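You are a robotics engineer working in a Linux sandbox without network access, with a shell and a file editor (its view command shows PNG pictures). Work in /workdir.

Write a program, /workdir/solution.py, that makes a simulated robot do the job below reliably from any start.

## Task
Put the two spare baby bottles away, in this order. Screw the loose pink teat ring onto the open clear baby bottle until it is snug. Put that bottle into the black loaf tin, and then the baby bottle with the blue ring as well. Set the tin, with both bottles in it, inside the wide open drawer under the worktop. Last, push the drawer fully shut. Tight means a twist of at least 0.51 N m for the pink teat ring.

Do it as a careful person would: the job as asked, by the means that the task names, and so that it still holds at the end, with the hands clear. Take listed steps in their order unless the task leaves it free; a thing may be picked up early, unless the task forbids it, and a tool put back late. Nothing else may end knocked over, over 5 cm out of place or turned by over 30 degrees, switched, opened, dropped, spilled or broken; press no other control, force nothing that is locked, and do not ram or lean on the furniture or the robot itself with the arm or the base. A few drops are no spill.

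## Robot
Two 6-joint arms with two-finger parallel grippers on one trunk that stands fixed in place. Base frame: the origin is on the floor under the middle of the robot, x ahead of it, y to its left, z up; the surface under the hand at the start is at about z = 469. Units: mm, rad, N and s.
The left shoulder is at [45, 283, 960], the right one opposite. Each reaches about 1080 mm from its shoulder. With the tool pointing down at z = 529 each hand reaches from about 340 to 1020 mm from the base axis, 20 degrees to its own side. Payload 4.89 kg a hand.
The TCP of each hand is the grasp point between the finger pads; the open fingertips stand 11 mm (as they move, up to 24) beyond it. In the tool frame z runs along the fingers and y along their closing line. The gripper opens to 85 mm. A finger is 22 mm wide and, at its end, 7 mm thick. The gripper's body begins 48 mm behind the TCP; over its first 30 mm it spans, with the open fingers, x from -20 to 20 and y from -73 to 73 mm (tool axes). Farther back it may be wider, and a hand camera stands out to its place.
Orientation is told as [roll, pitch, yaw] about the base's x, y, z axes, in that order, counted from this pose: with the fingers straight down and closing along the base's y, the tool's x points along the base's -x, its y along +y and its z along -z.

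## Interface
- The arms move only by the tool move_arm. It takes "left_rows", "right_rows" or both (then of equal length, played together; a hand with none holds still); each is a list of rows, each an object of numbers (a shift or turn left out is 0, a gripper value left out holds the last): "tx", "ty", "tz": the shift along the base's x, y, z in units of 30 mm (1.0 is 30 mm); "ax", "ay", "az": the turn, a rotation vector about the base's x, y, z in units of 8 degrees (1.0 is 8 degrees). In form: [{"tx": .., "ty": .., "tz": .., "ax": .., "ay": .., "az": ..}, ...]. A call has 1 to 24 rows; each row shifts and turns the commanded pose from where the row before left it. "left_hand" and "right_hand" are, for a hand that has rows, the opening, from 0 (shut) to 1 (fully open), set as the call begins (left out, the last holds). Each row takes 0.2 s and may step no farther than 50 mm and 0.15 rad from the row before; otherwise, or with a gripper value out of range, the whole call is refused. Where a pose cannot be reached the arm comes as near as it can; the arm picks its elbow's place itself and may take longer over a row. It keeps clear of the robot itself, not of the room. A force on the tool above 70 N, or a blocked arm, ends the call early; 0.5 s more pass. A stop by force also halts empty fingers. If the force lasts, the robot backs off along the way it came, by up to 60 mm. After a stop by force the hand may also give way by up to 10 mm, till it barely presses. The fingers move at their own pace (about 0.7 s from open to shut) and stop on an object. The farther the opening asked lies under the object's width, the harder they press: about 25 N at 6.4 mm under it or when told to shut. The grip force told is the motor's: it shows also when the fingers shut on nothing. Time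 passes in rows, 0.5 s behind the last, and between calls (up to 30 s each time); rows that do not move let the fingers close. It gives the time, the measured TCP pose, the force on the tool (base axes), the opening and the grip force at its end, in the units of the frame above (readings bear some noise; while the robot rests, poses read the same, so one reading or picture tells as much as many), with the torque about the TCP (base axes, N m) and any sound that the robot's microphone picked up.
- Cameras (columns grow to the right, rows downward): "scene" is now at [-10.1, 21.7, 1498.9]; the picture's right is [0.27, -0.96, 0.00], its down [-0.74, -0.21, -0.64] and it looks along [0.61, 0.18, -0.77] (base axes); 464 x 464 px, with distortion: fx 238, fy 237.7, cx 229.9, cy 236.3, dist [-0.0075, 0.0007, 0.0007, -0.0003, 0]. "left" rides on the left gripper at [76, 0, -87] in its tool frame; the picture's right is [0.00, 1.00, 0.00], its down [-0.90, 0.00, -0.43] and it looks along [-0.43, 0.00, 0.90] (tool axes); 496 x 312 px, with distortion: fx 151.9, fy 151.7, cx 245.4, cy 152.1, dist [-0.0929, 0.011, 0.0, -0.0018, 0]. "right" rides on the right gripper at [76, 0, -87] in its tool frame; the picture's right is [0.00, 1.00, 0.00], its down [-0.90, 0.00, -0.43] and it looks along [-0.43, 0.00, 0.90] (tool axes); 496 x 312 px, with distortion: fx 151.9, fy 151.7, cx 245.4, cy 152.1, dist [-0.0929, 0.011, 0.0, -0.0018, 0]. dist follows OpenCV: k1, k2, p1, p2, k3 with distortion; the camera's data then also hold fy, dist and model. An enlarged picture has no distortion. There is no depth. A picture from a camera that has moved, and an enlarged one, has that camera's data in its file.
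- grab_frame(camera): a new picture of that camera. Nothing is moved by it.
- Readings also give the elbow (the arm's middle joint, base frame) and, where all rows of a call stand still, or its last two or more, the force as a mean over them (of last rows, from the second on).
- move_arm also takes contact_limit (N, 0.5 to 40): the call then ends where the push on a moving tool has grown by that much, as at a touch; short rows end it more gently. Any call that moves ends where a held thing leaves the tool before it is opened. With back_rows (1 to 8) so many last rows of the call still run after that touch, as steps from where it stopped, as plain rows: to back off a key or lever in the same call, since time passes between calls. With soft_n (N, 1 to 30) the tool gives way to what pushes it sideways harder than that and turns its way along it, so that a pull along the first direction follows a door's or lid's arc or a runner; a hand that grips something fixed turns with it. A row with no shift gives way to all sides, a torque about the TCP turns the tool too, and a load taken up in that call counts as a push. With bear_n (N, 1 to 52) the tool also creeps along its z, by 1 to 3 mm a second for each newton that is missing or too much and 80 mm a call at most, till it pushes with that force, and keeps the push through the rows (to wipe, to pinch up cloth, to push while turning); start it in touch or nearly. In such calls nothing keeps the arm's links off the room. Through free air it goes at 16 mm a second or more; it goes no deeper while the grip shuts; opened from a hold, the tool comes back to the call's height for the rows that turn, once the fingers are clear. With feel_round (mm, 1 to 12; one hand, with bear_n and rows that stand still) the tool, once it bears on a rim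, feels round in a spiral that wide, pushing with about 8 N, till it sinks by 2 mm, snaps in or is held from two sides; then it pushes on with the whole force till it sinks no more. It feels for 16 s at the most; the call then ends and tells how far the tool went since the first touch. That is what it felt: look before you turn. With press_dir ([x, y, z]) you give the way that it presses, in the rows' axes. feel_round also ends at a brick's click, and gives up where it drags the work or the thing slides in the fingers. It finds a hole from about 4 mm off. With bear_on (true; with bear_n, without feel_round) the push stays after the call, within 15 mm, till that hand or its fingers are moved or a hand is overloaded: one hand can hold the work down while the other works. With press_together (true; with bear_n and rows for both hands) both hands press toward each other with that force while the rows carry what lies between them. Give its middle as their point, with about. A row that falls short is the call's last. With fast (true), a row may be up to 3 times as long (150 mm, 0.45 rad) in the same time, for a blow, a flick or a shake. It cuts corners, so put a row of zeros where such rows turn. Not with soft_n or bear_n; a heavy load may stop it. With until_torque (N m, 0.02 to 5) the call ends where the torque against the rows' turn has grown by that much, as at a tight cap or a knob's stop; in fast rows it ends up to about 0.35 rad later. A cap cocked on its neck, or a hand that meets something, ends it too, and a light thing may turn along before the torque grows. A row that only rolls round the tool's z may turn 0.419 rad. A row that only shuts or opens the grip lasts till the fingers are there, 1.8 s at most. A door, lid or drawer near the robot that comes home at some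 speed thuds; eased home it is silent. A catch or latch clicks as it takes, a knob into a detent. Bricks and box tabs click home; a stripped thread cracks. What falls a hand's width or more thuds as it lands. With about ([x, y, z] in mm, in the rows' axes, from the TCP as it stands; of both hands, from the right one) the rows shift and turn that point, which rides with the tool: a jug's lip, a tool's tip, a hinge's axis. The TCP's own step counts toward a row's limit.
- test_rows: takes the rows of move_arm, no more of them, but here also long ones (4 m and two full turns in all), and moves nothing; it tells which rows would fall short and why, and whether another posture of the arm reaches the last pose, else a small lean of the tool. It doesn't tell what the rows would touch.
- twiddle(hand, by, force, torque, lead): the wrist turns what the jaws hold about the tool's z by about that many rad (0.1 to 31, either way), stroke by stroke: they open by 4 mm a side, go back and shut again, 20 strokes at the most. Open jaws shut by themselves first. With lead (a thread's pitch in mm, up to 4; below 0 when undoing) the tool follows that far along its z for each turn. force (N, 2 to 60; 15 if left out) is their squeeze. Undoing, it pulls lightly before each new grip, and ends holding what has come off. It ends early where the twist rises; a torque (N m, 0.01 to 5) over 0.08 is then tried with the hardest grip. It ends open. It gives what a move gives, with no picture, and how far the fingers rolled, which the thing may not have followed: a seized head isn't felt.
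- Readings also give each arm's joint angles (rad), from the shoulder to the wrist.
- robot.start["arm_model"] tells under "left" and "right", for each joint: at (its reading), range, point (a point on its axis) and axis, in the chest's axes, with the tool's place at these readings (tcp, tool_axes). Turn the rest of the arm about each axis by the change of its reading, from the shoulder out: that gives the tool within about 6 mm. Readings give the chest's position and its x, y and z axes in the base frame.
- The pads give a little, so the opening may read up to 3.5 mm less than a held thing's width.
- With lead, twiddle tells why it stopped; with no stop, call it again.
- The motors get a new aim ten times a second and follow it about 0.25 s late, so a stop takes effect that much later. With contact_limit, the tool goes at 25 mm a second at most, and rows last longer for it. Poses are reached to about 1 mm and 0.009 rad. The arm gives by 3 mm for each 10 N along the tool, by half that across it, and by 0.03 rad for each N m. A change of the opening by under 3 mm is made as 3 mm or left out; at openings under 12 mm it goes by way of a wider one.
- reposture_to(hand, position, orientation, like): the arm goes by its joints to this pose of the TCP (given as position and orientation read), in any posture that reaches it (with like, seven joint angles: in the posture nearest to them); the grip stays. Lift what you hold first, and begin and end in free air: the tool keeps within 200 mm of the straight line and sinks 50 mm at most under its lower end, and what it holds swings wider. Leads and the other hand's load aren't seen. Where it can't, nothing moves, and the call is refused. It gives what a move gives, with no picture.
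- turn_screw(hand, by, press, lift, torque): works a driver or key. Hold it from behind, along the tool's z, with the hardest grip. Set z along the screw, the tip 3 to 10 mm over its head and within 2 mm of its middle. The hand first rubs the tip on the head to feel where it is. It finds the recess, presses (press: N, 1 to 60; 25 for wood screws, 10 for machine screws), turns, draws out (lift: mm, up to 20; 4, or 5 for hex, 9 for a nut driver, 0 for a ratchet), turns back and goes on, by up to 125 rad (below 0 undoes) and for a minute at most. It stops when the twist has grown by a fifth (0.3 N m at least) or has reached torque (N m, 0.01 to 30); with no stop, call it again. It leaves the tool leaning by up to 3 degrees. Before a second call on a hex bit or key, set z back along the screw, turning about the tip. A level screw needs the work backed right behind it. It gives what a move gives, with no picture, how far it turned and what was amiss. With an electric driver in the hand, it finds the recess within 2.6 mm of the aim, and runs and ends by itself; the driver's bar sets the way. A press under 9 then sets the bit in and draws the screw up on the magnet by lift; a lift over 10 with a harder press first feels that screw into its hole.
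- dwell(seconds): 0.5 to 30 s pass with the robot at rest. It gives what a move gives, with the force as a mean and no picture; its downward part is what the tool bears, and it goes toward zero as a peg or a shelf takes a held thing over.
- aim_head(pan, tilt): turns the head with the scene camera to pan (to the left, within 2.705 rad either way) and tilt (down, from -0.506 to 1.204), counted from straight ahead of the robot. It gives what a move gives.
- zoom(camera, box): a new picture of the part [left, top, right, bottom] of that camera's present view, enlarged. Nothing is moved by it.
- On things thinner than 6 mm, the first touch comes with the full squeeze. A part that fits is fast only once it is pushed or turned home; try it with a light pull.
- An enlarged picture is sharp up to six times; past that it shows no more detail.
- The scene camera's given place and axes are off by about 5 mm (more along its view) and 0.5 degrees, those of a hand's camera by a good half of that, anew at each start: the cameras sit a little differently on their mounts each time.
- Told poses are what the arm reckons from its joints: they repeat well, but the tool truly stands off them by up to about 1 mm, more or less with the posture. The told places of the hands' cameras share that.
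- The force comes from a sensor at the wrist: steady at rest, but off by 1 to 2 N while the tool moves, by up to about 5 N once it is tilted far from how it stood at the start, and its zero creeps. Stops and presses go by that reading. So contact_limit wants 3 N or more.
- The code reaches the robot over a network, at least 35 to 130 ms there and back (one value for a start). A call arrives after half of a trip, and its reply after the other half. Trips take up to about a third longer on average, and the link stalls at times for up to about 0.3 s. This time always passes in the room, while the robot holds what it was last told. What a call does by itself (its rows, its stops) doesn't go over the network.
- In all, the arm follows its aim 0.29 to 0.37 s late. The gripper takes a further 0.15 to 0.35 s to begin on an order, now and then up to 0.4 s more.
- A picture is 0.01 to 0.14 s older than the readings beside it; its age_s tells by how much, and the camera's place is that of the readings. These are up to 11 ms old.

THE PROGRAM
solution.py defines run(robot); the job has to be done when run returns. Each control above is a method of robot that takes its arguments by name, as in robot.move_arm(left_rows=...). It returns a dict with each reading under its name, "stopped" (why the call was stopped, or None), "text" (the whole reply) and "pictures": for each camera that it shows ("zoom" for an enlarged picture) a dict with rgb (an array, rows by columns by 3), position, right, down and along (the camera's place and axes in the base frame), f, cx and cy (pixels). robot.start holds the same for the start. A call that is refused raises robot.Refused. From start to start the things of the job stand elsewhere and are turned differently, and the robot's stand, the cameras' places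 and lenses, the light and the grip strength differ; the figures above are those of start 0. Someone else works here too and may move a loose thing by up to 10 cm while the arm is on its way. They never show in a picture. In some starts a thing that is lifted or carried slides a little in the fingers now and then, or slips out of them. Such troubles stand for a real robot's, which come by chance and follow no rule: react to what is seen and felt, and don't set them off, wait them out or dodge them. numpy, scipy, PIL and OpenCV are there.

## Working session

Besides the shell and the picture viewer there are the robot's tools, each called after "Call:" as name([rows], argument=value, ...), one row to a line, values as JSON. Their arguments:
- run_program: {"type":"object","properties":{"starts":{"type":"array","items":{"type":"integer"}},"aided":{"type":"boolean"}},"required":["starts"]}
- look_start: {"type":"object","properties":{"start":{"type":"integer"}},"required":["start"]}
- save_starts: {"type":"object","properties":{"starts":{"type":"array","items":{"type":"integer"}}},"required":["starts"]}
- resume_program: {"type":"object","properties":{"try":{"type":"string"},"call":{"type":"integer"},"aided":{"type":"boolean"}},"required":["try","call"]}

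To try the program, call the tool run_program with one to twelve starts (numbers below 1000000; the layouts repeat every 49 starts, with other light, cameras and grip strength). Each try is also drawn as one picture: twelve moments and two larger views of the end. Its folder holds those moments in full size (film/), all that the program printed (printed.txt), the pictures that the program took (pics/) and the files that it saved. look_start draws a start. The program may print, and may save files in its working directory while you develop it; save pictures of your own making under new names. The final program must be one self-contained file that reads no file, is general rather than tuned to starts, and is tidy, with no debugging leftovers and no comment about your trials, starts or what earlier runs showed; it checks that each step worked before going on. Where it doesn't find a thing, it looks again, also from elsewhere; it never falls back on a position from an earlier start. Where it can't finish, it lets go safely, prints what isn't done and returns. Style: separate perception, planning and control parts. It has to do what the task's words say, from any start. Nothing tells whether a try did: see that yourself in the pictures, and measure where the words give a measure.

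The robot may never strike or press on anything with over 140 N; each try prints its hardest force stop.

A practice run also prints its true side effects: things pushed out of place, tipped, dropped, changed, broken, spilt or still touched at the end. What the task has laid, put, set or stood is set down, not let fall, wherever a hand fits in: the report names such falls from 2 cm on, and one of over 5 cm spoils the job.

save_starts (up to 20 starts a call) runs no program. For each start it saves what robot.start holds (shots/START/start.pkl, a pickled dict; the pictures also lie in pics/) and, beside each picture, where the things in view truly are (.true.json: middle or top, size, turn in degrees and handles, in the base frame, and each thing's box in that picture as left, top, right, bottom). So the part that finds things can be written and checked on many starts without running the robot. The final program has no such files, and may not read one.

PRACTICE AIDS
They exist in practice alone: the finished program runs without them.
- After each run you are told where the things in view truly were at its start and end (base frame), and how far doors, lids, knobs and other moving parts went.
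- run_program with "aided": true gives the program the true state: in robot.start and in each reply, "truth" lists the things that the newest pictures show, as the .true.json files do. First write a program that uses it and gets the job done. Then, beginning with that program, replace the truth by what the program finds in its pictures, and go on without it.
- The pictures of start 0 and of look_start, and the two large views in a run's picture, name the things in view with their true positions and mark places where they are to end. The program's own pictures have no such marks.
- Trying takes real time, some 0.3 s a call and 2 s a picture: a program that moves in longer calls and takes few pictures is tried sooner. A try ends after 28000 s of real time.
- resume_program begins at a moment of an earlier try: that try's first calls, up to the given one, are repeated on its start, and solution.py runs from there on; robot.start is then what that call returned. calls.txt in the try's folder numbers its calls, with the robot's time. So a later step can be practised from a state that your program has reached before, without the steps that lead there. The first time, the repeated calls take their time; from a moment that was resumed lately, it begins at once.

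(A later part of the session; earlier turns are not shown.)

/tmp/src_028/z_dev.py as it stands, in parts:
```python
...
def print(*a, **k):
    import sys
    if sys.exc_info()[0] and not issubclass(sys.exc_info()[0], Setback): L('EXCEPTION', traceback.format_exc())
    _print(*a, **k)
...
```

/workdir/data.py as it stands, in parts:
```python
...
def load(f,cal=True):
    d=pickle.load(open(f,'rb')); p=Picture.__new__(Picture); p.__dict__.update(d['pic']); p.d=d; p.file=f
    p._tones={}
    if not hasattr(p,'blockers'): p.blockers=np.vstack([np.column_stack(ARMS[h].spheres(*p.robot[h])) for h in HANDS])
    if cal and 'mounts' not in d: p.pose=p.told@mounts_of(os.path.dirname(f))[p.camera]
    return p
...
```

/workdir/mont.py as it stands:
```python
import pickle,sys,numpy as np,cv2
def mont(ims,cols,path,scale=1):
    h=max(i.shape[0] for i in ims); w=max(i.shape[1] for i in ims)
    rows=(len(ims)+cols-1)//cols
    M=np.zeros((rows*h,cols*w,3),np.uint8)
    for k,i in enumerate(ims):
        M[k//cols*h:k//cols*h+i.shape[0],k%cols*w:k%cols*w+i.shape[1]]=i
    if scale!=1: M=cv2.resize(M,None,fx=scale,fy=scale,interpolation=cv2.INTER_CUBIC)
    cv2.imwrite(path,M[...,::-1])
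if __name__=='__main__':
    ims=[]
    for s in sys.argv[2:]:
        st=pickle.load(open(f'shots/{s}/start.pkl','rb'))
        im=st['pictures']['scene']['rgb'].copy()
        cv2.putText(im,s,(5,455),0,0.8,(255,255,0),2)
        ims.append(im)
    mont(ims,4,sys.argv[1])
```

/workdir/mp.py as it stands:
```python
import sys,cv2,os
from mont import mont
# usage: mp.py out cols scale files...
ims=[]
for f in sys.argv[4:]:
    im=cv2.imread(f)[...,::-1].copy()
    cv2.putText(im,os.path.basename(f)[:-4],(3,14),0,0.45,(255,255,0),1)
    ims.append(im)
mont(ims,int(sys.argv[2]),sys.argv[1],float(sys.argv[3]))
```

```bash
cd /workdir && sed -n 330,665p src/d_plan.py
```

```text
        def poses_of(states):
            return frame(states[:, :3], states[:, 3]) @ hold

        def draw_vias(count):
            vias = first + self.random.uniform(0, 1, (count, 1)) * (last - first)
            vias += self.random.normal(size=(count, 4)) * self.random.uniform(0, 1, (count, 1)) * [160, 160, 0, 0.4]
            vias[:, 2] = max(first[2], last[2]) + self.random.choice(hops, count)
            return vias

        states = connect(first, last, lambda states: space.at_poses(poses_of(states)), draw_vias, np.array([1, 1, 1.5, 200.0]))
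        return None if states is None else poses_of(states)

    def way_up(self, hand):
        """Poses that take an empty hand from where it is to above everything, backing out first if that helps."""
        pose, opening = self.body.pose(hand), self.body.opening(hand)
        near = [name for name, thing in self.scene.things.items() if length(origin(thing) - origin(pose)) < 170]
        space = self.space(hand, opening, touching=("worktop", "drawer floor", "panel"), things=self.without(*near))
        options = [space.approaches(pose[None], standoff)[0][0, 4::-1] for standoff in (STANDOFF, STANDOFF / 2, 0.0)]
        return options[np.argmax(np.minimum(space.along(np.array(options)), 10) + [2, 1, 0])]

    def look_poses(self, hand, target, distance, dip):
        """Tool poses whose camera looks at the target about so, the best first."""
        arm = self.arms[hand]
        bearing = math.atan2(*(target - arm.base)[1::-1])
        heading, far, steep = combinations(bearing + np.radians(np.arange(-60, 61, 10.0)),
                                           distance * np.array([1, 0.8, 1.25, 1.5, 1.9]), dip + np.radians([0, -10, 10, -20]))
        sight = vec(np.cos(heading) * np.cos(steep), np.sin(heading) * np.cos(steep), -np.sin(steep))
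        poses = tool_frame(target - far[:, None] * sight, heading, steep + CAMERA_TILT - math.radians(17))
        poses = poses @ frame(-CAMERA_IN_TOOL)
        room = self.space(hand, FULL_OPENING, travelling=True).along(poses[:, None])
        value = (acceptable(room, 20) - 25 * np.abs(np.log(far / distance)) - 15 * np.abs(steep - dip)
                 - 5 * np.abs(wrap(heading - yaw_of(self.scene.room))))
        return [poses[k] for k in np.argsort(-value)[:4] if np.isfinite(value[k])]

    def rest_poses(self, hand):
        """Poses that keep a hand drawn in on its own side, the best first."""
        arm = self.arms[hand]
        outward, far, high = combinations(np.radians(np.arange(-10, 71, 10.0)), (380, 440), (1200, 1270, 1340))
        heading = -arm.sense * outward
        poses = tool_frame(arm.base * [1, 1, 0] + vec(far * np.cos(heading), far * np.sin(heading), high),
                           heading, np.full(len(far), math.pi / 2))
        room = self.space(hand, FULL_OPENING, travelling=True).at_poses(poses)
        value = acceptable(np.minimum(room, 70), 20) - 30 * np.abs(outward - 0.4) - 0.05 * high
        return [poses[k] for k in np.argsort(-value)[:4] if np.isfinite(value[k])]

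    # ---- taking and setting down

    def load_of(self, name, grip):
        """Spheres that cover a gripped thing and what is in it, in tool axes."""
        return np.vstack([moved_spheres(np.linalg.inv(grip) @ self.scene.things[part], thing_spheres(part))
                          for part in self.scene.with_contents(name)])

    def carrying_space(self, hand, name, grip):
        return self.space(hand, JAWS[name][1], load=self.load_of(name, grip), touching=("worktop", "drawer floor"),
                          things=self.without(*self.scene.with_contents(name)))

    def taking_space(self, hand, name, things=None, other=None):
        return self.space(hand, JAWS[name][0], touching=(name, "worktop", "drawer floor"), things=things, other=other)

    def lifts(self, name, goal):
        """How much a thing rises at the start, and how high it arrives over its goal."""
        start, sinks = self.scene.things[name], goal[2, 3] < DRAWER_TOP_Z
        if name == TIN:
            clear = [LIFT if sinks else 6.0] * 2
        else:
            clear = [LIFT_OVER_TIN if self.scene.over_tin(pose) else LIFT for pose in (start, goal)]
        return [max(WORKTOP_Z + height - pose[2, 3], 0.0) for height, pose in zip(clear, (start, goal))]

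    def placings(self, hand, name, grip, goals, costs, wanted=3):
        """The best ways to set a gripped thing at one of the goals, as (value, goal, turn)."""
        start = self.scene.things[name]
        if name == TIN:
            index, half_turns = combinations(np.arange(len(goals)), (-2, -1, 0, 1, 2))
            turn = wrap(yaw_of(goals)[index] - yaw_of(start)) + math.pi * half_turns
        else:
            index, turn = combinations(np.arange(len(goals)), np.radians(np.arange(-90, 91, 10.0)))
        ends = frame(origin(goals)[index], yaw_of(start) + turn)
        tools = ends @ np.linalg.inv(start) @ grip
        arm = self.arms[hand]
        joints, first = arm.solve(tools), arm.solve(grip)
        swing = arm.sense * (joints[:, 0] - first[0]) - turn
        unwound = np.abs(np.nan_to_num(arm.sense * (joints[:, 5] - first[5]) - swing)) < 2.5
        cost = np.where(unwound, costs[index] + 3 * np.abs(turn), np.inf)
        carrying, rise = self.carrying_space(hand, name, grip), self.lifts(name, goals[0])[1]
        leaving = self.taking_space(hand, name, self.without(*self.scene.with_contents(name)))
        lowest = rise if self.scene.over_tin(goals[0]) and name != TIN else 0.0
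        heights = np.linspace(lowest, rise, 2 + int((rise - lowest) / 50))
        values = {}

        def evaluate(chosen):
            down = shifted(tools[chosen, None], heights[:, None] * UP)
            room = np.minimum(carrying.along(down), leaving.approaches(tools[chosen])[1])
            values.update(zip(chosen, acceptable(room) - cost[chosen]))
            return [values[k] for k in chosen]

        bounds = acceptable(np.minimum(arm.leeway(joints), ENOUGH_ROOM)) - cost
        return [(values[k], ends[k], turn[k]) for k in best_first(bounds, evaluate, wanted, chunk=40, budget=600)]

    def carry(self, hand, name, grip, goals, costs):
        """For a thing in this grip: the goal it will stand at and the way there, or None."""
        start = self.scene.things[name]
        for _, goal, turn in self.placings(hand, name, grip, goals, costs):
            way = self.carrying_way(self.carrying_space(hand, name, grip), np.linalg.inv(start) @ grip,
                                    start, goal, turn, self.lifts(name, goal), [0] if name == TIN else [0, 0, 0, 40, 90, 150, 190])
            if way is not None:
                return goal, way
        return None

    def choose_grip(self, name, places):
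        """The hand and grip that best bring a thing to one of the places, or None; the slack stays as it was needed."""
        for self.slack in CLUTTER_SLACKS:
            goals, costs = places()
            if len(goals) and (choice := self.best_grip(name, goals, costs)):
                return choice
        return None

    def best_grip(self, name, goals, costs):
        grips, penalty = grips_on(name, self.scene.things[name], loaded=bool(self.scene.contents(name)))
        hands = np.repeat(HANDS, len(grips))
        grips, penalty = np.concatenate([grips, grips]), np.tile(penalty, 2)
        room = np.concatenate([self.taking_space(hand, name).approaches(grips[hands == hand])[1] for hand in HANDS])
        twist = np.concatenate([np.abs(self.arms[hand].solve(grips[hands == hand])[:, 4:] - [math.pi / 2, 0]) @ [4, 1]
                                for hand in HANDS])
        in_reach = np.concatenate([np.full(len(grips) // 2, length(origin(goals) - self.arms[hand].base).min() < 1100)
                                   for hand in HANDS])
        bounds = np.where(in_reach, acceptable(room) - penalty - np.nan_to_num(twist), -np.inf)

        def evaluate(chosen):
            found = [self.placings(hands[k], name, grips[k], goals, costs, wanted=1) for k in chosen]
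            return [bounds[k] + best[0][0] - ENOUGH_ROOM + costs.min() if best else -np.inf for k, best in zip(chosen, found)]

        for k in best_first(bounds, evaluate, wanted=4, chunk=8, budget=120):
            if self.carry(hands[k], name, grips[k], goals, costs):
                return str(hands[k]), grips[k]
        return None

    # ---- places

    def free_spots(self, name, hands, lane=None):
        """Free places near the worktop's edge that all these hands reach with ease, and their costs."""
        points = self.worktop_points((70, 100, 130, 170), 30.0)
        far = np.max([length(points - self.arms[hand].base) for hand in hands], 0)
        room = self.room_for(name, frame(points))
        if lane is not None:
            room = np.minimum(room, gap_to(name, frame(points), lane) + 10)
        cost = 0.1 * np.maximum(far - 750, 0) + 0.2 * np.maximum(90 - room, 0) + 0.01 * length(points - origin(self.scene.things[name]))
        chosen = [k for k in np.argsort(cost) if room[k] > 40][:30]
        return frame(points[chosen]), cost[chosen]

    def spare_places(self, name, hand):
        """Places where a hand can put a thing aside, and their costs."""
        return self.tin_stations() if name == TIN else self.free_spots(name, [hand])

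    def slots(self, name):
        """The places in the tin that are left for a bottle, and their costs."""
        slots = self.scene.things[TIN] @ frame(vec([-TIN_SLOT, TIN_SLOT], 0.0, TIN_FLOOR_Z))
        for other in self.scene.contents(TIN):
            if other != name:
                return slots[[np.argmax(length(origin(slots) - origin(self.scene.things[other])))]], np.zeros(1)
        # The first bottle leaves the nearer place to the arm that will bring the second.
        second = origin(self.scene.things.get(BLUE, self.scene.things[TIN]))
        far = length(origin(slots) - min((arm.base for arm in self.arms.values()), key=lambda base: length(base - second)))
        return slots, 0.15 * (far.max() - far)

    def drawer_places(self):
        """Places for the tin on the drawer's floor, and their costs."""
        u, v, yaw = combinations(np.arange(-130.0, 30.0, 25.0), np.arange(-240.0, 241.0, 60.0), np.radians(np.arange(0, 180, 15.0)))
        places = self.scene.room @ frame(vec(u, v, DRAWER_FLOOR_Z), yaw)
        corners = local(self.scene.room, placed(places, vec(*combinations((-1, 1), (-1, 1)), 0.0) * np.r_[TIN_HALF, 0]))
        inside = ((corners[..., 0].min(1) > PANEL_IN_U + 35) & (corners[..., 0].max(1) < UPPER_HANDLE_U - 35)
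                  & (np.abs(corners[..., 1]).max(1) < DRAWER_HALF - 40))
        away = np.abs(v - local(self.scene.room, origin(self.scene.things[TIN]))[1])
        return places[inside], (0.02 * np.abs(v) + 0.01 * away)[inside]

    def loading_room(self, places):
        """How well the tin, once filled, could be lifted from each of the places."""
        grips = (places[:, None] @ wall_grips(loaded=True)[0]).reshape(-1, 4, 4)
        spaces = [self.taking_space(hand, TIN, self.without(TIN, PINK, BLUE)) for hand in HANDS]
        room = [np.minimum(space.approaches(grips)[1], space.at_poses(shifted(grips, LIFT * UP))) for space in spaces]
        return np.max(room, 0).reshape(len(places), -1).max(1)

    def tin_stations(self):
        """Places near the tin where it can be filled and lifted with ease, and their costs."""
        tin = self.scene.things[TIN]
        points = self.worktop_points(np.arange(80, 300, 30), 40.0)
        index, yaw = combinations(np.arange(len(points)), yaw_of(tin) + np.radians(np.arange(-90, 90, 15.0)))
        places = frame(points[index], yaw)
        cost = 0.04 * length(origin(places) - origin(tin))
        room = self.room_for(TIN, places, ignored=self.scene.contents(TIN))
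        cost += 0.2 * np.maximum(80 - room, 0)
        chosen = best_first(np.where(room > 40, -cost, -np.inf), wanted=120,
                            evaluate=lambda k: np.where(self.loading_room(places[k]) >= ENOUGH_ROOM, -cost[k], -np.inf))
        return places[chosen], cost[chosen]

    def tin_lane(self):
        """Spheres that cover the tin and the arm on their way to a station if no bottle stood about, or None."""
        planner = Planner(replace(self.scene, things=self.without(PINK, BLUE)), self.body)
        if (choice := planner.choose_grip(TIN, planner.tin_stations)) is None:
            return None
        hand, grip = choice
        arm, load = self.arms[hand], self.load_of(TIN, grip)
        carried = planner.carry(hand, TIN, grip, *planner.tin_stations())
        if carried is None:
            return None
        way = np.concatenate([planner.taking_space(hand, TIN).approaches(grip[None])[0][0], carried[1]])
        return np.vstack([np.column_stack(arm.spheres(joints, JAWS[TIN][0])) for joints in arm.solve(way)]
                         + [moved_spheres(pose, load) for pose in carried[1]])

    # ---- screwing

    def bottle(self):
        """The name that the bottle for the pink ring goes by just now."""
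        return OPEN if OPEN in self.scene.things else PINK

    @staticmethod
    def holds(spots, heading):
        return backed(tool_frame(spots + HOLD_HEIGHT * UP, heading, np.full(np.shape(heading), HOLD_PITCH)), 2.0)

    def sweep(self, hand, spots, z):
        """Upright tool poses over the spots, through half a turn of the wrist: (N, 5, 4, 4)."""
        arm = self.arms[hand]
        reach = (spots - arm.base)[..., :2]
        swing = np.arctan2(reach[..., 1], reach[..., 0]) - arm.sense * np.arcsin(np.minimum(arm.wrist_offset / length(reach), 1))
        heading = swing[..., None] + np.linspace(-math.pi / 2, math.pi / 2, 5)
        return tool_frame((spots * [1, 1, 0] + z * UP)[..., None, :], heading, np.full(heading.shape, math.pi / 2))

    def ring_grips(self, hand, things=None, other=None):
        """Upright grips on the loose ring with the room that each has, the best first."""
        foot = origin((things or self.scene.things)[RING])
        grips = self.sweep(hand, foot, foot[2] + RING_GRIP_Z)
        grips = np.concatenate([grips, turned(grips[:-1], foot, math.pi / 8)])
        room = self.taking_space(hand, RING, things, other).approaches(grips)[1]
        order = np.argsort(-(room - np.nan_to_num(np.abs(self.arms[hand].solve(grips)[:, 5]))))
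        return grips[order], room[order]

    def choose_screwing(self, with_ring=True):
        """The best arrangement for screwing, with the bottle left where it is if that will do."""
        here = origin(self.scene.things[self.bottle()])
        spots = np.vstack([here, self.worktop_points((50, 65, 85, 110, 140), 25.0)])
        room = self.room_for(self.bottle(), frame(spots))
        depth = local(self.scene.room, spots)[:, 0] - WORKTOP_EDGE_U
        cost = 8 + 0.02 * length(spots - here) + 0.15 * np.maximum(90 - depth, 0) + 0.2 * np.maximum(80 - room, 0)
        cost = np.r_[0.0, np.where(room > 35, cost, np.inf)[1:]]
        index, heading = combinations(np.arange(len(spots)), HEADINGS)
        options = []
        for holder, screwer in (HANDS, HANDS[::-1]):
            tops = np.concatenate([self.sweep(screwer, spots, HOVER_Z - 15)[:, 2:3], self.sweep(screwer, spots, NECK_LOOK_Z),
                                   self.sweep(screwer, spots, WORKTOP_Z + RING_TIGHT_Z + RING_GRIP_Z)[:, ::-1]], 1)
            top_room = self.space(screwer, FULL_OPENING, things=self.without(OPEN, RING, PINK)).along(tops)
            holds = self.holds(spots[index], heading)
            leeway = np.minimum(self.arms[holder].leeway(self.arms[holder].solve(holds)), top_room[index])
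            facing = np.arctan2(*(spots - self.arms[holder].base).T[1::-1])
            price = cost[index] + 4 * np.abs(wrap(heading - facing[index]))
            values = {}

            def evaluate(chosen):
                least = np.minimum(leeway[chosen], self.holding_space(holder).approaches(holds[chosen])[1])
                for k, value in zip(chosen, least):
                    if value >= LEAST_ROOM:
                        value = min(value, self.sharing_room(holder, holds[k], screwer, tops[index[k]], spots[index[k]], with_ring))
                    values[k] = float(acceptable(value)) - price[k]
                return [values[k] for k in chosen]

            for k in best_first(acceptable(leeway) - price, evaluate, wanted=8, chunk=20, budget=500):
                options.append((values[k], Screwing(holder, screwer, spots[index[k]], holds[k], heading[k])))
        return [option for _, option in sorted(options, key=lambda pair: -pair[0])]

    def holding_space(self, hand):
        """The obstacles for the holding hand; its camera is meant to pass just over the worktop."""
        space = self.space(hand, JAWS[OPEN][0], things=self.without(OPEN, PINK))
        space.boxes = [(name, shifted(pose, -20 * UP) if name == "worktop" else pose, half) for name, pose, half in space.boxes]
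        return space

    def sharing_room(self, holder, hold, screwer, tops, spot, with_ring):
        """The room that the screwing arm has beside the holding arm."""
        arm = self.arms[holder]
        links = np.column_stack(arm.links(arm.solve(hold))[1:])
        room = self.space(screwer, FULL_OPENING, things={}, other=links).along(tops[None])[0] + 10
        return min(room, self.fetching_room(holder, hold, screwer, {OPEN: frame(spot)})) if with_ring else room

    def fetching_room(self, holder, hold, screwer, moved):
        """The room that the screwing hand has to fetch the ring while the bottle is held, with some things moved."""
        arm = self.arms[holder]
        holding = np.column_stack(arm.spheres(arm.solve(hold), JAWS[OPEN][1]))
        return self.ring_grips(screwer, {**self.scene.things, **moved}, holding)[1][0]

    def ring_spots(self, plan):
        """Free places from which the ring can be fetched for this way of screwing, and their costs."""
        spots = frame(self.worktop_points((45, 70, 100, 130), 30.0))
        spots = spots[(self.room_for(RING, spots) > 35) & (length(origin(spots) - plan.spot) < 450)]
        room = np.array([self.fetching_room(plan.holder, plan.hold, plan.screwer, {OPEN: frame(plan.spot), RING: spot}) for spot in spots])
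        cost = ENOUGH_ROOM - room + 0.03 * length(origin(spots) - origin(self.scene.things[RING]))
        return spots[room > 3 * LEAST_ROOM], cost[room > 3 * LEAST_ROOM]

    # ---- the drawer

    def choose_push(self):
        """The push on the drawer's front that takes it farthest, or None."""
        scene, left = self.scene, DRAWER_TRAVEL - self.scene.pushed
        v, heading, pitch = combinations(np.arange(-420.0, 421.0, 60.0), np.radians(np.arange(-180, 180, 15.0)), np.radians([90, 75, 60, 48, 36]))
        keep = (np.abs(heading) < 0.8) | (pitch > 1.5)
        v, heading, pitch = v[keep], heading[keep], pitch[keep]
        tools = tool_frame(np.zeros(3), heading, pitch)
        tips = placed(tools, vec(*combinations((-11, 11), (-7, 7)), tip_length(0)))
        height = np.interp(pitch, [0.9, 1.5], [660, 688])
        tools = scene.room @ shifted(tools, vec(PANEL_OUT_U + scene.pushed - tips[..., 0].max(1), v, height - tips[..., 2].mean(1)))
        inward = scene.room[:3, 0]
        strokes = np.linspace(0, left, 2 + int(left / 25))
        best, best_value = None, -np.inf
        for hand in HANDS:
            room = self.space(hand, 0.0, things={}, touching=("panel",)).along(self.way_to_push(tools))
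            reached = np.where(room >= 15, 0.0, -np.inf)
            for stroke in strokes[1:]:
                going = np.flatnonzero(reached >= stroke - strokes[1] - 1)
                space = self.space(hand, 0.0, things={}, touching=("panel", "cupboards"), pushed=scene.pushed + stroke)
                now = space.at_poses(shifted(tools[going], stroke * inward))
                going, now = going[now >= 15], now[now >= 15]
                reached[going], room[going] = stroke, np.minimum(room[going], now)
            value = (0.1 * np.minimum(reached, 280) + 40 * (reached >= left - 1) + room
                     - 0.12 * np.abs(v) - 3 * np.abs(heading) + np.where(reached > 0, 0, -np.inf))
            k = np.argmax(value)
            if value[k] > best_value:
                best, best_value = Push(hand, tools[k], reached[k]), value[k]
        return best

    def way_to_push(self, touches):
        """Poses from above down to just before the drawer's front."""
        inward, back = self.scene.room[:3, 0], -touches[..., :3, 2] * [1, 1, 0]
        steps = [(0.45, 230), (0.45, 140), (0.3, 60), (0.0, 0)]
        return np.stack([shifted(touches, 100 * share * back + rise * UP - 20 * inward) for share, rise in steps] + [touches], -3)
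```

```bash
cd /workdir && d=runs/029_start783513/pics; python3 mp.py view/f1.png 3 0.9 $d/030_zoom.png $d/031_zoom.png $d/033_zoom.png $d/034_zoom.png $d/040_zoom.png $d/043_zoom.png $d/045_left.png $d/049_right.png $d/054_left.png; for n in 030_zoom 031_zoom 033_zoom 034_zoom; do python3 -c "
import json;j=json.load(open('$d/$n.json'));print('$n',{k:j[k] for k in j if k in('position','along','f')})"; done; sed -n '200,232p' runs/029_start8984/calls.txt | tr '\n' ';'; ls runs/029_start8984/pics | grep png | tail -52 | tr '\n' ' '
```

```text
030_zoom {'position': [565.1, -5.6, 1140.2], 'along': [0.6663, 0.5562, -0.4967], 'f': 523.2}
031_zoom {'position': [565.1, -5.7, 1140.2], 'along': [0.6663, 0.5562, -0.4968], 'f': 751.4}
033_zoom {'position': [633.9, 53.7, 965.8], 'along': [0.7666, 0.6419, 0.016], 'f': 170.9}
034_zoom {'position': [633.9, 53.6, 965.8], 'along': [0.7667, 0.6419, 0.0157], 'f': 352.6}
200 436.0 s move_arm;201 437.2 s move_arm;202 440.0 s move_arm;203 440.1 s zoom;204 440.7 s zoom;205 442.5 s move_arm;206 445.3 s move_arm;207 445.4 s zoom;208 454.0 s move_arm;209 454.1 s zoom;210 454.6 s zoom;211 456.3 s move_arm;212 456.4 s zoom;213 457.0 s zoom;214 459.6 s move_arm;215 459.7 s zoom;216 462.8 s move_arm;217 464.0 s move_arm;218 465.6 s move_arm;219 468.0 s move_arm;220 469.1 s move_arm;221 469.2 s zoom;222 471.5 s move_arm;223 473.5 s move_arm;224 476.1 s move_arm;225 477.1 s aim_head;226 477.2 s grab_frame;227 477.3 s zoom;228 481.1 s move_arm;229 484.8 s move_arm;230 484.9 s grab_frame;231 488.7 s move_arm;232 492.5 s move_arm;179_zoom.png 180_zoom.png 183_zoom.png 184_zoom.png 186_zoom.png 192_zoom.png 201_zoom.png 202_zoom.png 205_zoom.png 208_zoom.png 209_zoom.png 211_zoom.png 212_zoom.png 214_zoom.png 220_zoom.png 225_zoom.png 226_zoom.png 234_zoom.png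 235_zoom.png 239_zoom.png 241_zoom.png 242_zoom.png 244_zoom.png 245_zoom.png 247_zoom.png 254_zoom.png 259_scene.png 260_zoom.png 263_left.png 267_right.png 272_left.png 276_right.png 280_left.png 283_right.png 285_zoom.png 287_scene.png 288_zoom.png 291_left.png 295_right.png 299_left.png 304_right.png 307_left.png 310_right.png 312_zoom.png 315_scene.png 316_zoom.png 319_left.png 323_right.png 327_left.png 332_right.png 335_left.png 338_right.png 
```

View /workdir/view/f1.png

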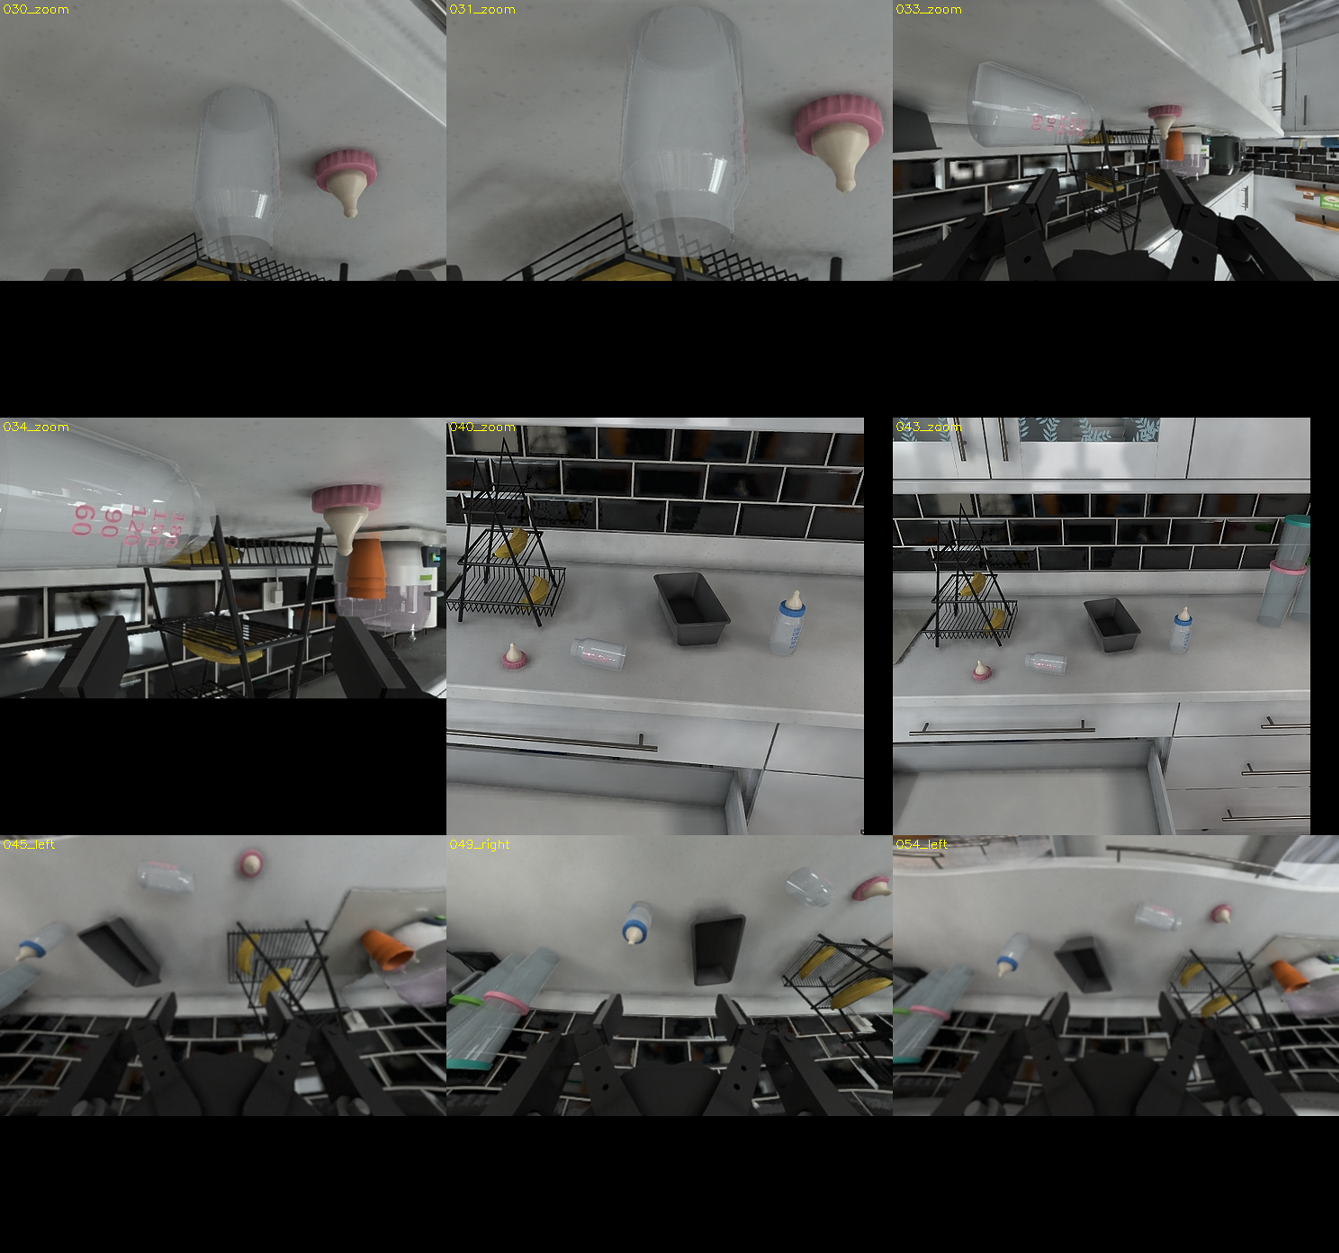

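```bash
cd /workdir && cat src/z_dev.py | head -100; cat fake.py; cat data.py
```

```text
import pickle, time, traceback
TRUE = {OPEN: 'pink baby bottle', PINK: 'pink baby bottle', BLUE: 'chilled milk bottle', TIN: 'loaf tin', RING: 'pink teat ring'}
class D: T = {}; n = 0; clock = 0; scene = None; tag = 'first'; fresh = (); log = open('log.txt', 'w')
def L(*a): print(f'{D.clock:6.1f}', *a, file=D.log, flush=True)
def _true(name):
    t = D.T.get(TRUE[name])
    return None if t is None else frame(np.r_[t['centre'][:2], t['foot_top_z'][0]], math.radians(t['yaw']) if name == TIN else 0.0)
def _err(name, pose):
    t = _true(name)
    if t is None: return 'at ' + str(local(D.scene.room, origin(pose)).round().astype(int))
    d = origin(pose) - origin(t); tilt = D.T[TRUE[name]]['tilt']
    return (f"err {length(d[:2]):.1f} dz {d[2]:.0f}" + (f" yaw {math.degrees(wrap(2 * (yaw_of(pose) - yaw_of(t))) / 2):.1f}" if name == TIN else '')
            + (f' TILT {tilt}' if tilt > 2 else '') + (' BIG' if length(d[:2]) > 10 else '') + ('' if TRUE[name] in D.fresh else ' (stale)'))
def _wrap(cls, name):
    def deco(f):
        old = getattr(cls, name); setattr(cls, name, lambda self, *a, **k: f(old, self, *a, **k))
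    return deco
@_wrap(Body, 'call')
def _(old, self, control, **a):
    r = old(self, control, **a); D.clock = r.get('clock', D.clock)
    if 'pictures' in r and r['pictures']: D.fresh = [t['name'] for t in r.get('truth', [])]
    for t in r.get('truth', []): D.T[t['name']] = t
    known = ('clock', 'left_', 'right_', 'chest', 'head pan', 'left joints', 'right joints')
    extra = [l[:130] for l in r['text'].split('\n') if not l.startswith(known)]
    if control in ('move_arm', 'twiddle') and extra:
        h = a.get('hand') or ('left' if 'left_rows' in a else 'right')
        L(control, h, r[h + '_position'], r[h + '_wrist_force'], r[h + '_opening'], r[h + '_finger_force'], extra)
    return r
@_wrap(Cameras, '_picture')
def _(old, self, camera, data):
    p = old(self, camera, data); D.n += 1
    pickle.dump(dict(pic=dict(p.__dict__), mounts=dict(self.mounts), truth=dict(D.T), fresh=D.fresh, tool=None if camera == 'scene' else self.body.pose(camera),
                     things=dict(D.scene.things) if D.scene else {}, room=D.scene.room if D.scene else None), open(f'p{D.n:03d}_{D.tag}.pkl', 'wb'))
    return p
@_wrap(Eyes, '__init__')
def _(old, self, body):
    for t in body.robot.start.get('truth', []): D.T[t['name']] = t
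    old(self, body)
    L('room', origin(self.scene.room).round(1), round(math.degrees(yaw_of(self.scene.room)), 2), D.T.get('wide middle drawer inside', {}).get('top'), {c: origin(m).round(1).tolist() for c, m in self.cameras.mounts.items()})
@_wrap(Eyes, 'overview')
def _(old, self, *a): D.tag = 'survey'; D.scene = self.scene; return old(self, *a)
@_wrap(Eyes, 'watch')
def _(old, self): D.tag = 'watch'; old(self)
@_wrap(Eyes, 'sight')
def _(old, self, name, hand): D.tag = 'sight_' + name.replace(' ', ''); return old(self, name, hand)
_locate = locate
def locate(*a):
    D.match = _locate(*a); D.matches = getattr(D, 'matches', [])[-7:] + [(a[0], D.match)]; return D.match
@_wrap(Eyes, 'search')
def _(old, self, names, pictures, *a):
    D.matches = []; t = time.time(); ok = old(self, names, pictures, *a)
    L(f'search {len(pictures)} pics {time.time() - t:.0f}s:', '; '.join(f"{n} q{m.quality:.2f} s{m.seen:.1f} P{m.proof:.2f} {_err(n, m.pose)}" for n, m in D.matches if m.seen > 0 and (m.pose[2, 3] > 900 or m.quality > .2)))
    return ok
@_wrap(Eyes, 'notice_moves')
def _(old, self, picture):
    was = dict(self.scene.things); old(self, picture)
    for n, p in self.scene.things.items():
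        if length(origin(p) - origin(was[n])) > 1: L('MOVED', f'p{D.n}', picture.camera, n, (origin(p) - origin(was[n])).round(), _err(n, p))
@_wrap(Eyes, 'glimpse')
def _(old, self, name, hand):
    if not D.tag.startswith('inspect') or getattr(D, 'done', 0): D.tag = 'glimpse_' + name.replace(' ', '')
    old(self, name, hand)
@_wrap(Eyes, 'inspect')
def _(old, self, name, hand):
    D.done = 0; D.tag = 'inspect_' + name.replace(' ', ''); was = self.scene.things[name]
    try: old(self, name, hand)
    finally: D.done = 1; L('inspect', f'p{D.n}', hand, name, f"q{D.match.quality:.2f} s{D.match.seen:.2f} shift {length(origin(D.match.pose) - origin(was)):.1f}", _err(name, D.match.pose))
_pinpoint = pinpoint
def pinpoint(name, pictures, foot):
    f, q = _pinpoint(name, pictures, foot); L('pinpoint', name, f'q{q:.2f} shift {length(f - foot):.1f}', f.round(1), _err(name, frame(f))); return f, q
_ring = ring_in_hand
def ring_in_hand(picture, foot):
    f, s = _ring(picture, foot); L('ring in hand', (f - foot).round(1), f'slid {s:.1f}', _err(RING, frame(f))); return f, s
_map = map_clutter
def map_clutter(close, distant, scene):
    c = _map(close, distant, scene); pickle.dump((c.heights, scene.room, dict(scene.things)), open(f'clutter{D.n:03d}.pkl', 'wb')); return c
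@_wrap(Handler, 'take')
def _(old, self, hand, name, grip, *a):
    L('take', hand, name, f'p{math.degrees(math.asin(min(1, -grip[2, 2]))):.0f} slack {self.planner.slack}'); old(self, hand, name, grip, *a)
    L('took', f"{self.body.opening(hand)} mm {self.body.reading[hand + '_finger_force']:.0f} N")
_si = Setback.__init__
def _si2(self, *a): _si(self, *a); L('SETBACK', *a)
Setback.__init__ = _si2
_print = print
def print(*a, **k):
    import sys
    if sys.exc_info()[0] and not issubclass(sys.exc_info()[0], Setback): L('EXCEPTION', traceback.format_exc())
    _print(*a, **k)
_run = run
def run(robot):
    t = time.process_time()
    try: _run(robot)
    finally: print(f'clock {D.clock:.0f} cpu {time.process_time() - t:.0f} pics {D.n}')
"""Kinematic stand-in for the robot, for testing the job logic. fake.py JIT starts..."""
import sys,time,json,pickle,io,contextlib
exec(''.join(open(f'src/{f}.py').read() for f in ('a_model','b_kin','c_scene','d_plan','e_ctrl','f_job')))
import glob,os
HM=pickle.load(open(os.environ.get('HM') or 'runs/026_start330/clutter011.pkl','rb'))[0]
MOST_MOVES=int(os.environ.get('MM',11))
def true_clutter(room,things={}):
    h=HM.copy(); c=Clutter.cells()[...,:2]
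    for x,y,_,r in moved_spheres(np.linalg.inv(room),Scene(room,None,things).spheres()): h[length(c-[x,y])<r+15]=0
    return Clutter(room,h)
def map_clutter(c,d,scene): return true_clutter(scene.room,scene.things)
def layout(s):
    T={}
    for c in ('scene','left','right'):
        for t in json.load(open(f'shots/{s}/pics/000_{c}.true.json'))['things']: T[t['name']]=t
    d=T['wide middle drawer inside']; room=frame(np.array(d['top'])*[1,1,0],math.radians(d['yaw']+90))
    f=lambda n,k=0: frame(np.r_[T[n]['centre'][:2],910.],k*math.radians(T[n]['yaw']))
    return room,{OPEN:f('pink baby bottle'),BLUE:f('chilled milk bottle'),TIN:f('loaf tin',1),RING:frame(origin(room@frame(vec(230,60,910))))}
class Robot:
    class Refused(Exception): pass
    def __init__(s,n,jit):
        s.start=pickle.load(open(f'shots/{n}/start.pkl','rb')); s.r=dict(s.start); s.room,s.T=layout(n); s.b=Body(s)
        s.P={h:s.b.pose(h) for h in HANDS}; s.op={h:85. for h in HANDS}; s.held={}; s.t=0; s.calls=0; s.log=[]; s.pushed=0
        s.rng=np.random.default_rng(jit*100+n); s.victim=[OPEN,RING,BLUE,TIN][s.rng.integers(4)] if jit else None
    def reply(s,stopped=None,text=''):
        for h in HANDS:
            q=s.b.arms[h].solve(s.P[h])
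            s.r.update({h+'_position':origin(s.P[h]).copy(),h+'_orientation':Rotation.from_matrix(s.P[h][:3,:3]@TOOL_AT_ZERO).as_euler('xyz'),h+'_joint angles':np.insert(q,2,0),h+'_opening':s.op[h],h+'_finger_force':25. if h in s.held else 0})
        s.calls+=1; s.t+=.6; s.r.update(stopped=stopped,text=text,clock=round(s.t)); return dict(s.r)
    def over(s,p): return (np.abs(local(s.T[TIN],origin(p))[:2])<TIN_HALF).all()
    def floor(s,n):
        p=s.T[n]
        if n==RING and length((origin(p)-origin(s.T[OPEN]))[:2])<5: return 1014
        if n!=TIN and s.over(p): return s.T[TIN][2,3]+4
        return 910 if local(s.room,origin(p))[0]>146 else 469
    def jaws(s,h,g):
        if g>0: s.op[h]=85*g; s.held.pop(h,None); return
        s.op[h]=0
        for n,p in s.T.items():
            l=local(p,origin(s.P[h]))
            if (n==TIN and 25<l[2]<85 and (np.abs(l[:2])<np.array(TIN_HALF)+12).all()) or (n!=TIN and length(l[:2])<14 and 0<l[2]<(40 if n==RING else 130)):
                s.op[h]=58. if n!=TIN and n!=RING and l[2]<90 else JAWS[n][1]; s.held[h]=n
    def move_arm(s,**a):
        h='left' if 'left_rows' in a else 'right'; rows=a[h+'_rows']; assert len(rows)<=24
        if h+'_hand' in a: s.jaws(h,a[h+'_hand'])
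        for r in rows:
            d=30*np.array([r.get(k,0) for k in('tx','ty','tz')]); w=ROW_TURN*np.array([r.get(k,0) for k in('ax','ay','az')])
            assert length(d)<=50 and (length(w)<=.15 or (length(w)<=.419 and abs(unit(w)@s.P[h][:3,2])>.999)),(d,w)
            P=shifted(s.P[h],d); P[:3,:3]=Rotation.from_rotvec(w).as_matrix()@P[:3,:3]; s.t+=.2
            q=s.b.arms[h].solve(P)
            if np.isnan(q).any(): s.log.append('!UNREACH'); return s.reply()
            M=P@np.linalg.inv(s.P[h]); s.P[h]=P
            if h in s.held:
                n=s.held[h]
                for k in [n]+[k for k in (PINK,BLUE) if n==TIN and k in s.T and s.over(s.T[k])]: s.T[k]=M@s.T[k]
                if 'contact_limit' in a and s.T[n][2,3]<=s.floor(n): return s.reply('as much as was asked')
            elif s.op[h]==0 and P[2,3]<760:
                tip=local(s.room,placed(P,vec(*combinations((-11,11),(-7,7)),24)))[:,0].max(); s.pushed=max(s.pushed,tip-PANEL_OUT_U)
                if s.pushed>=420 and 'contact_limit' in a: return s.reply('as much as was asked','click')
            if s.victim in s.T and s.victim not in s.held.values() and length(origin(P)-origin(s.T[s.victim]))<300 and s.t>20: s.disturb()
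        return s.reply()
    def disturb(s):
        n=s.victim; s.victim=None; P=Planner(Scene(s.room,true_clutter(s.room),s.T),s.b)
        for _ in range(100):
            a=s.rng.uniform(0,6.3); c=shifted(s.T[n],vec(np.cos(a),np.sin(a),0)*s.rng.uniform(60,100))
            if P.room_for(n,c[None])[0]>28 and min(length(origin(c)-a.base) for a in s.b.arms.values())<1060: s.T[n]=c; s.log.append('J:'+n); return
    def twiddle(s,hand,**a):
        s.T[PINK]=s.T.pop(OPEN); del s.T[RING]; s.held.pop(hand,None); s.held={h:PINK for h in s.held}; s.op[hand]=65.; s.t+=60
        return dict(s.reply(text='rose to the torque'),**{'fingers rolled':4.4})
class Eyes:
    def __init__(s,body):
        s.w=body.robot; s.scene=Scene(s.w.room,true_clutter(s.w.room,s.w.T)); s.cameras=s; s.first=[]
        v=[local(s.w.room,origin(p))[1] for n,p in s.w.T.items() if n!=OPEN]; s.middle=lambda:(min(v)+max(v))/2
    def update(s,n):
        p=s.w.T[n].copy(); s.scene.things[n]=p if n==TIN or n not in s.scene.things else frame(origin(p),yaw_of(s.scene.things[n]))
    def overview(s): return 0,0
    def whole(s,h): s.w.log.append('L'+h[0]); return 0
    def search(s,names,p,d):
        for n in names: s.update(n)
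        return True
    def watch(s):
        for n in s.scene.loose():
            if n in s.w.T: s.update(n)
    def inspect(s,n,h): s.update(n)
    def glimpse(s,n,h):
        if length(origin(s.w.T[n])-origin(s.scene.things[n]))>22: s.update(n)
    def sight(s,n,h): return 0
    def pinpoint(s,n,p): s.update(n); return origin(s.w.T[n]).copy()
    def ring_offset(s,h): return np.zeros(3)
_take=Handler.take
def take(self,hand,name,grip,space_now,*a):
    self.body.robot.log.append(f"{name.split()[0][0]}{name.split()[1][0]}:{hand[0]}p{math.degrees(math.asin(min(1,-grip[2,2]))):.0f}r{space_now().approaches(grip[None])[1][0]:.0f}"); _take(self,hand,name,grip,space_now,*a)
Handler.take=take
def sim(n,jit=0):
    R=Robot(n,jit); o=io.StringIO(); J=Job(R)
    with contextlib.redirect_stdout(o): print('Not done' if J.run() else 'Done')
    return R,J,' '.join(R.log)+' | '+' / '.join(l for l in o.getvalue().split('\n') if l.startswith(('Set','Not','Done','The')))
if __name__=='__main__':
    for n in map(int,sys.argv[2:]):
        t=time.time(); R,J,o=sim(n,int(sys.argv[1])); print(n,f'{time.time()-t:.0f}s T{R.t:.0f} c{R.calls}',o,flush=True)
import sys,time,json,pickle,glob,os
PARTS=[f for f in ('a_model','b_kin','c_scene','c_camera','c_fit','c_see','d_plan') if os.path.exists(f'/workdir/src/{f}.py')]
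for _f in PARTS: exec(compile(open(f'/workdir/src/{_f}.py').read(),_f,'exec'))
from mont import mont
TRUE = {OPEN: 'pink baby bottle', PINK: 'pink baby bottle', BLUE: 'chilled milk bottle', TIN: 'loaf tin', RING: 'pink teat ring'}
def load(f,cal=True):
    d=pickle.load(open(f,'rb')); p=Picture.__new__(Picture); p.__dict__.update(d['pic']); p.d=d; p.file=f
    p._tones={}
    if not hasattr(p,'blockers'): p.blockers=np.vstack([np.column_stack(ARMS[h].spheres(*p.robot[h])) for h in HANDS])
    if cal and 'mounts' not in d: p.pose=p.told@mounts_of(os.path.dirname(f))[p.camera]
    return p
@functools.cache
def mounts_of(run):
    c=run+'/mounts.pkl'
    if os.path.exists(c): return pickle.load(open(c,'rb'))
    P={p.camera:p for p in (load(f,False) for f in sorted(glob.glob(run+'/p*_first.pkl')))}; M={}
    for h in HANDS:
        tool=ARMS[h].pose(P[h].robot[h][0]); M[h]=find_hand_mount(P[h],tool); P[h].pose=P[h].told@M[h]
    room=find_room(list(P.values()))[0]; M['scene']=find_mount(P['scene'],room); M['room']=room
    pickle.dump(M,open(c,'wb')); return M
def true(p,name):
    t=p.d['truth'][TRUE[name]]
    return frame(np.r_[t['centre'][:2],t['foot_top_z'][0]],math.radians(t['yaw']) if name==TIN else 0.)
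def files(pat,runs='01[56]_*'): return sorted(glob.glob(f'/workdir/runs/{runs}/p*_{pat}.pkl'))
def show(ims,cols,path,size=None):
    ims=[i if i.ndim==3 else np.dstack([i]*3) for i in ims]
    if size: ims=[cv2.resize(i,(size,int(size*i.shape[0]/i.shape[1])),interpolation=cv2.INTER_AREA) for i in ims]
    W=max(i.shape[1] for i in ims); rows=[]
    for k in range(0,len(ims),cols):
        r=ims[k:k+cols]; H=max(i.shape[0] for i in r); o=np.zeros((H,W*cols,3),np.uint8)
        for j,i in enumerate(r): o[:i.shape[0],j*W:j*W+i.shape[1]]=i
        rows.append(o)
    cv2.imwrite('/workdir/view/'+path,np.vstack(rows)[...,::-1])
class StartBody:
    def __init__(s,st):
        s.reading=st; s.robot=s; s.start=st
        s.arms={h:Arm(st['arm_model'][h],np.array(st['chest position'])) for h in HANDS}
    def pose(s,hand):
        pose=frame(np.array(s.reading[f"{hand}_position"])); pose[:3,:3]=Rotation.from_euler("xyz",s.reading[f"{hand}_orientation"]).as_matrix()@np.diag([-1.,1,-1]); return pose
    def joints(s,hand): return np.array(s.reading[f"{hand}_joint angles"])[REAL_JOINTS]
    def opening(s,hand): return s.reading[f"{hand}_opening"]
    def spheres(s,hand): return np.column_stack(s.arms[hand].spheres(s.joints(hand),s.opening(hand)))
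def shot(n):
    st=pickle.load(open(f'/workdir/shots/{n}/start.pkl','rb')); b=StartBody(st); T={}
    for c in ('scene','left','right'):
        j=json.load(open(f'/workdir/shots/{n}/pics/000_{c}.true.json'))
        for t in (j if isinstance(j,list) else j['things']): T[t['name']]=t
    d=T['wide middle drawer inside']; room=frame(np.array(d['top'])*[1,1,0],math.radians(d['yaw']+90))
    return b,T,room
ARMS=shot(0)[0].arms
def draw(p,im,edges,col,k=1):
    for e in edges:
        q=p.project(e.points[0]); q=q[np.isfinite(q).all(1)]
        for a in q: cv2.circle(im,tuple(int(x) for x in np.rint(((a+.5)*k-.5)*16)),14,col,-1,cv2.LINE_AA,4)
    return im
IN_TOOL=Cameras(shot(0)[0]).in_tool['left']
```

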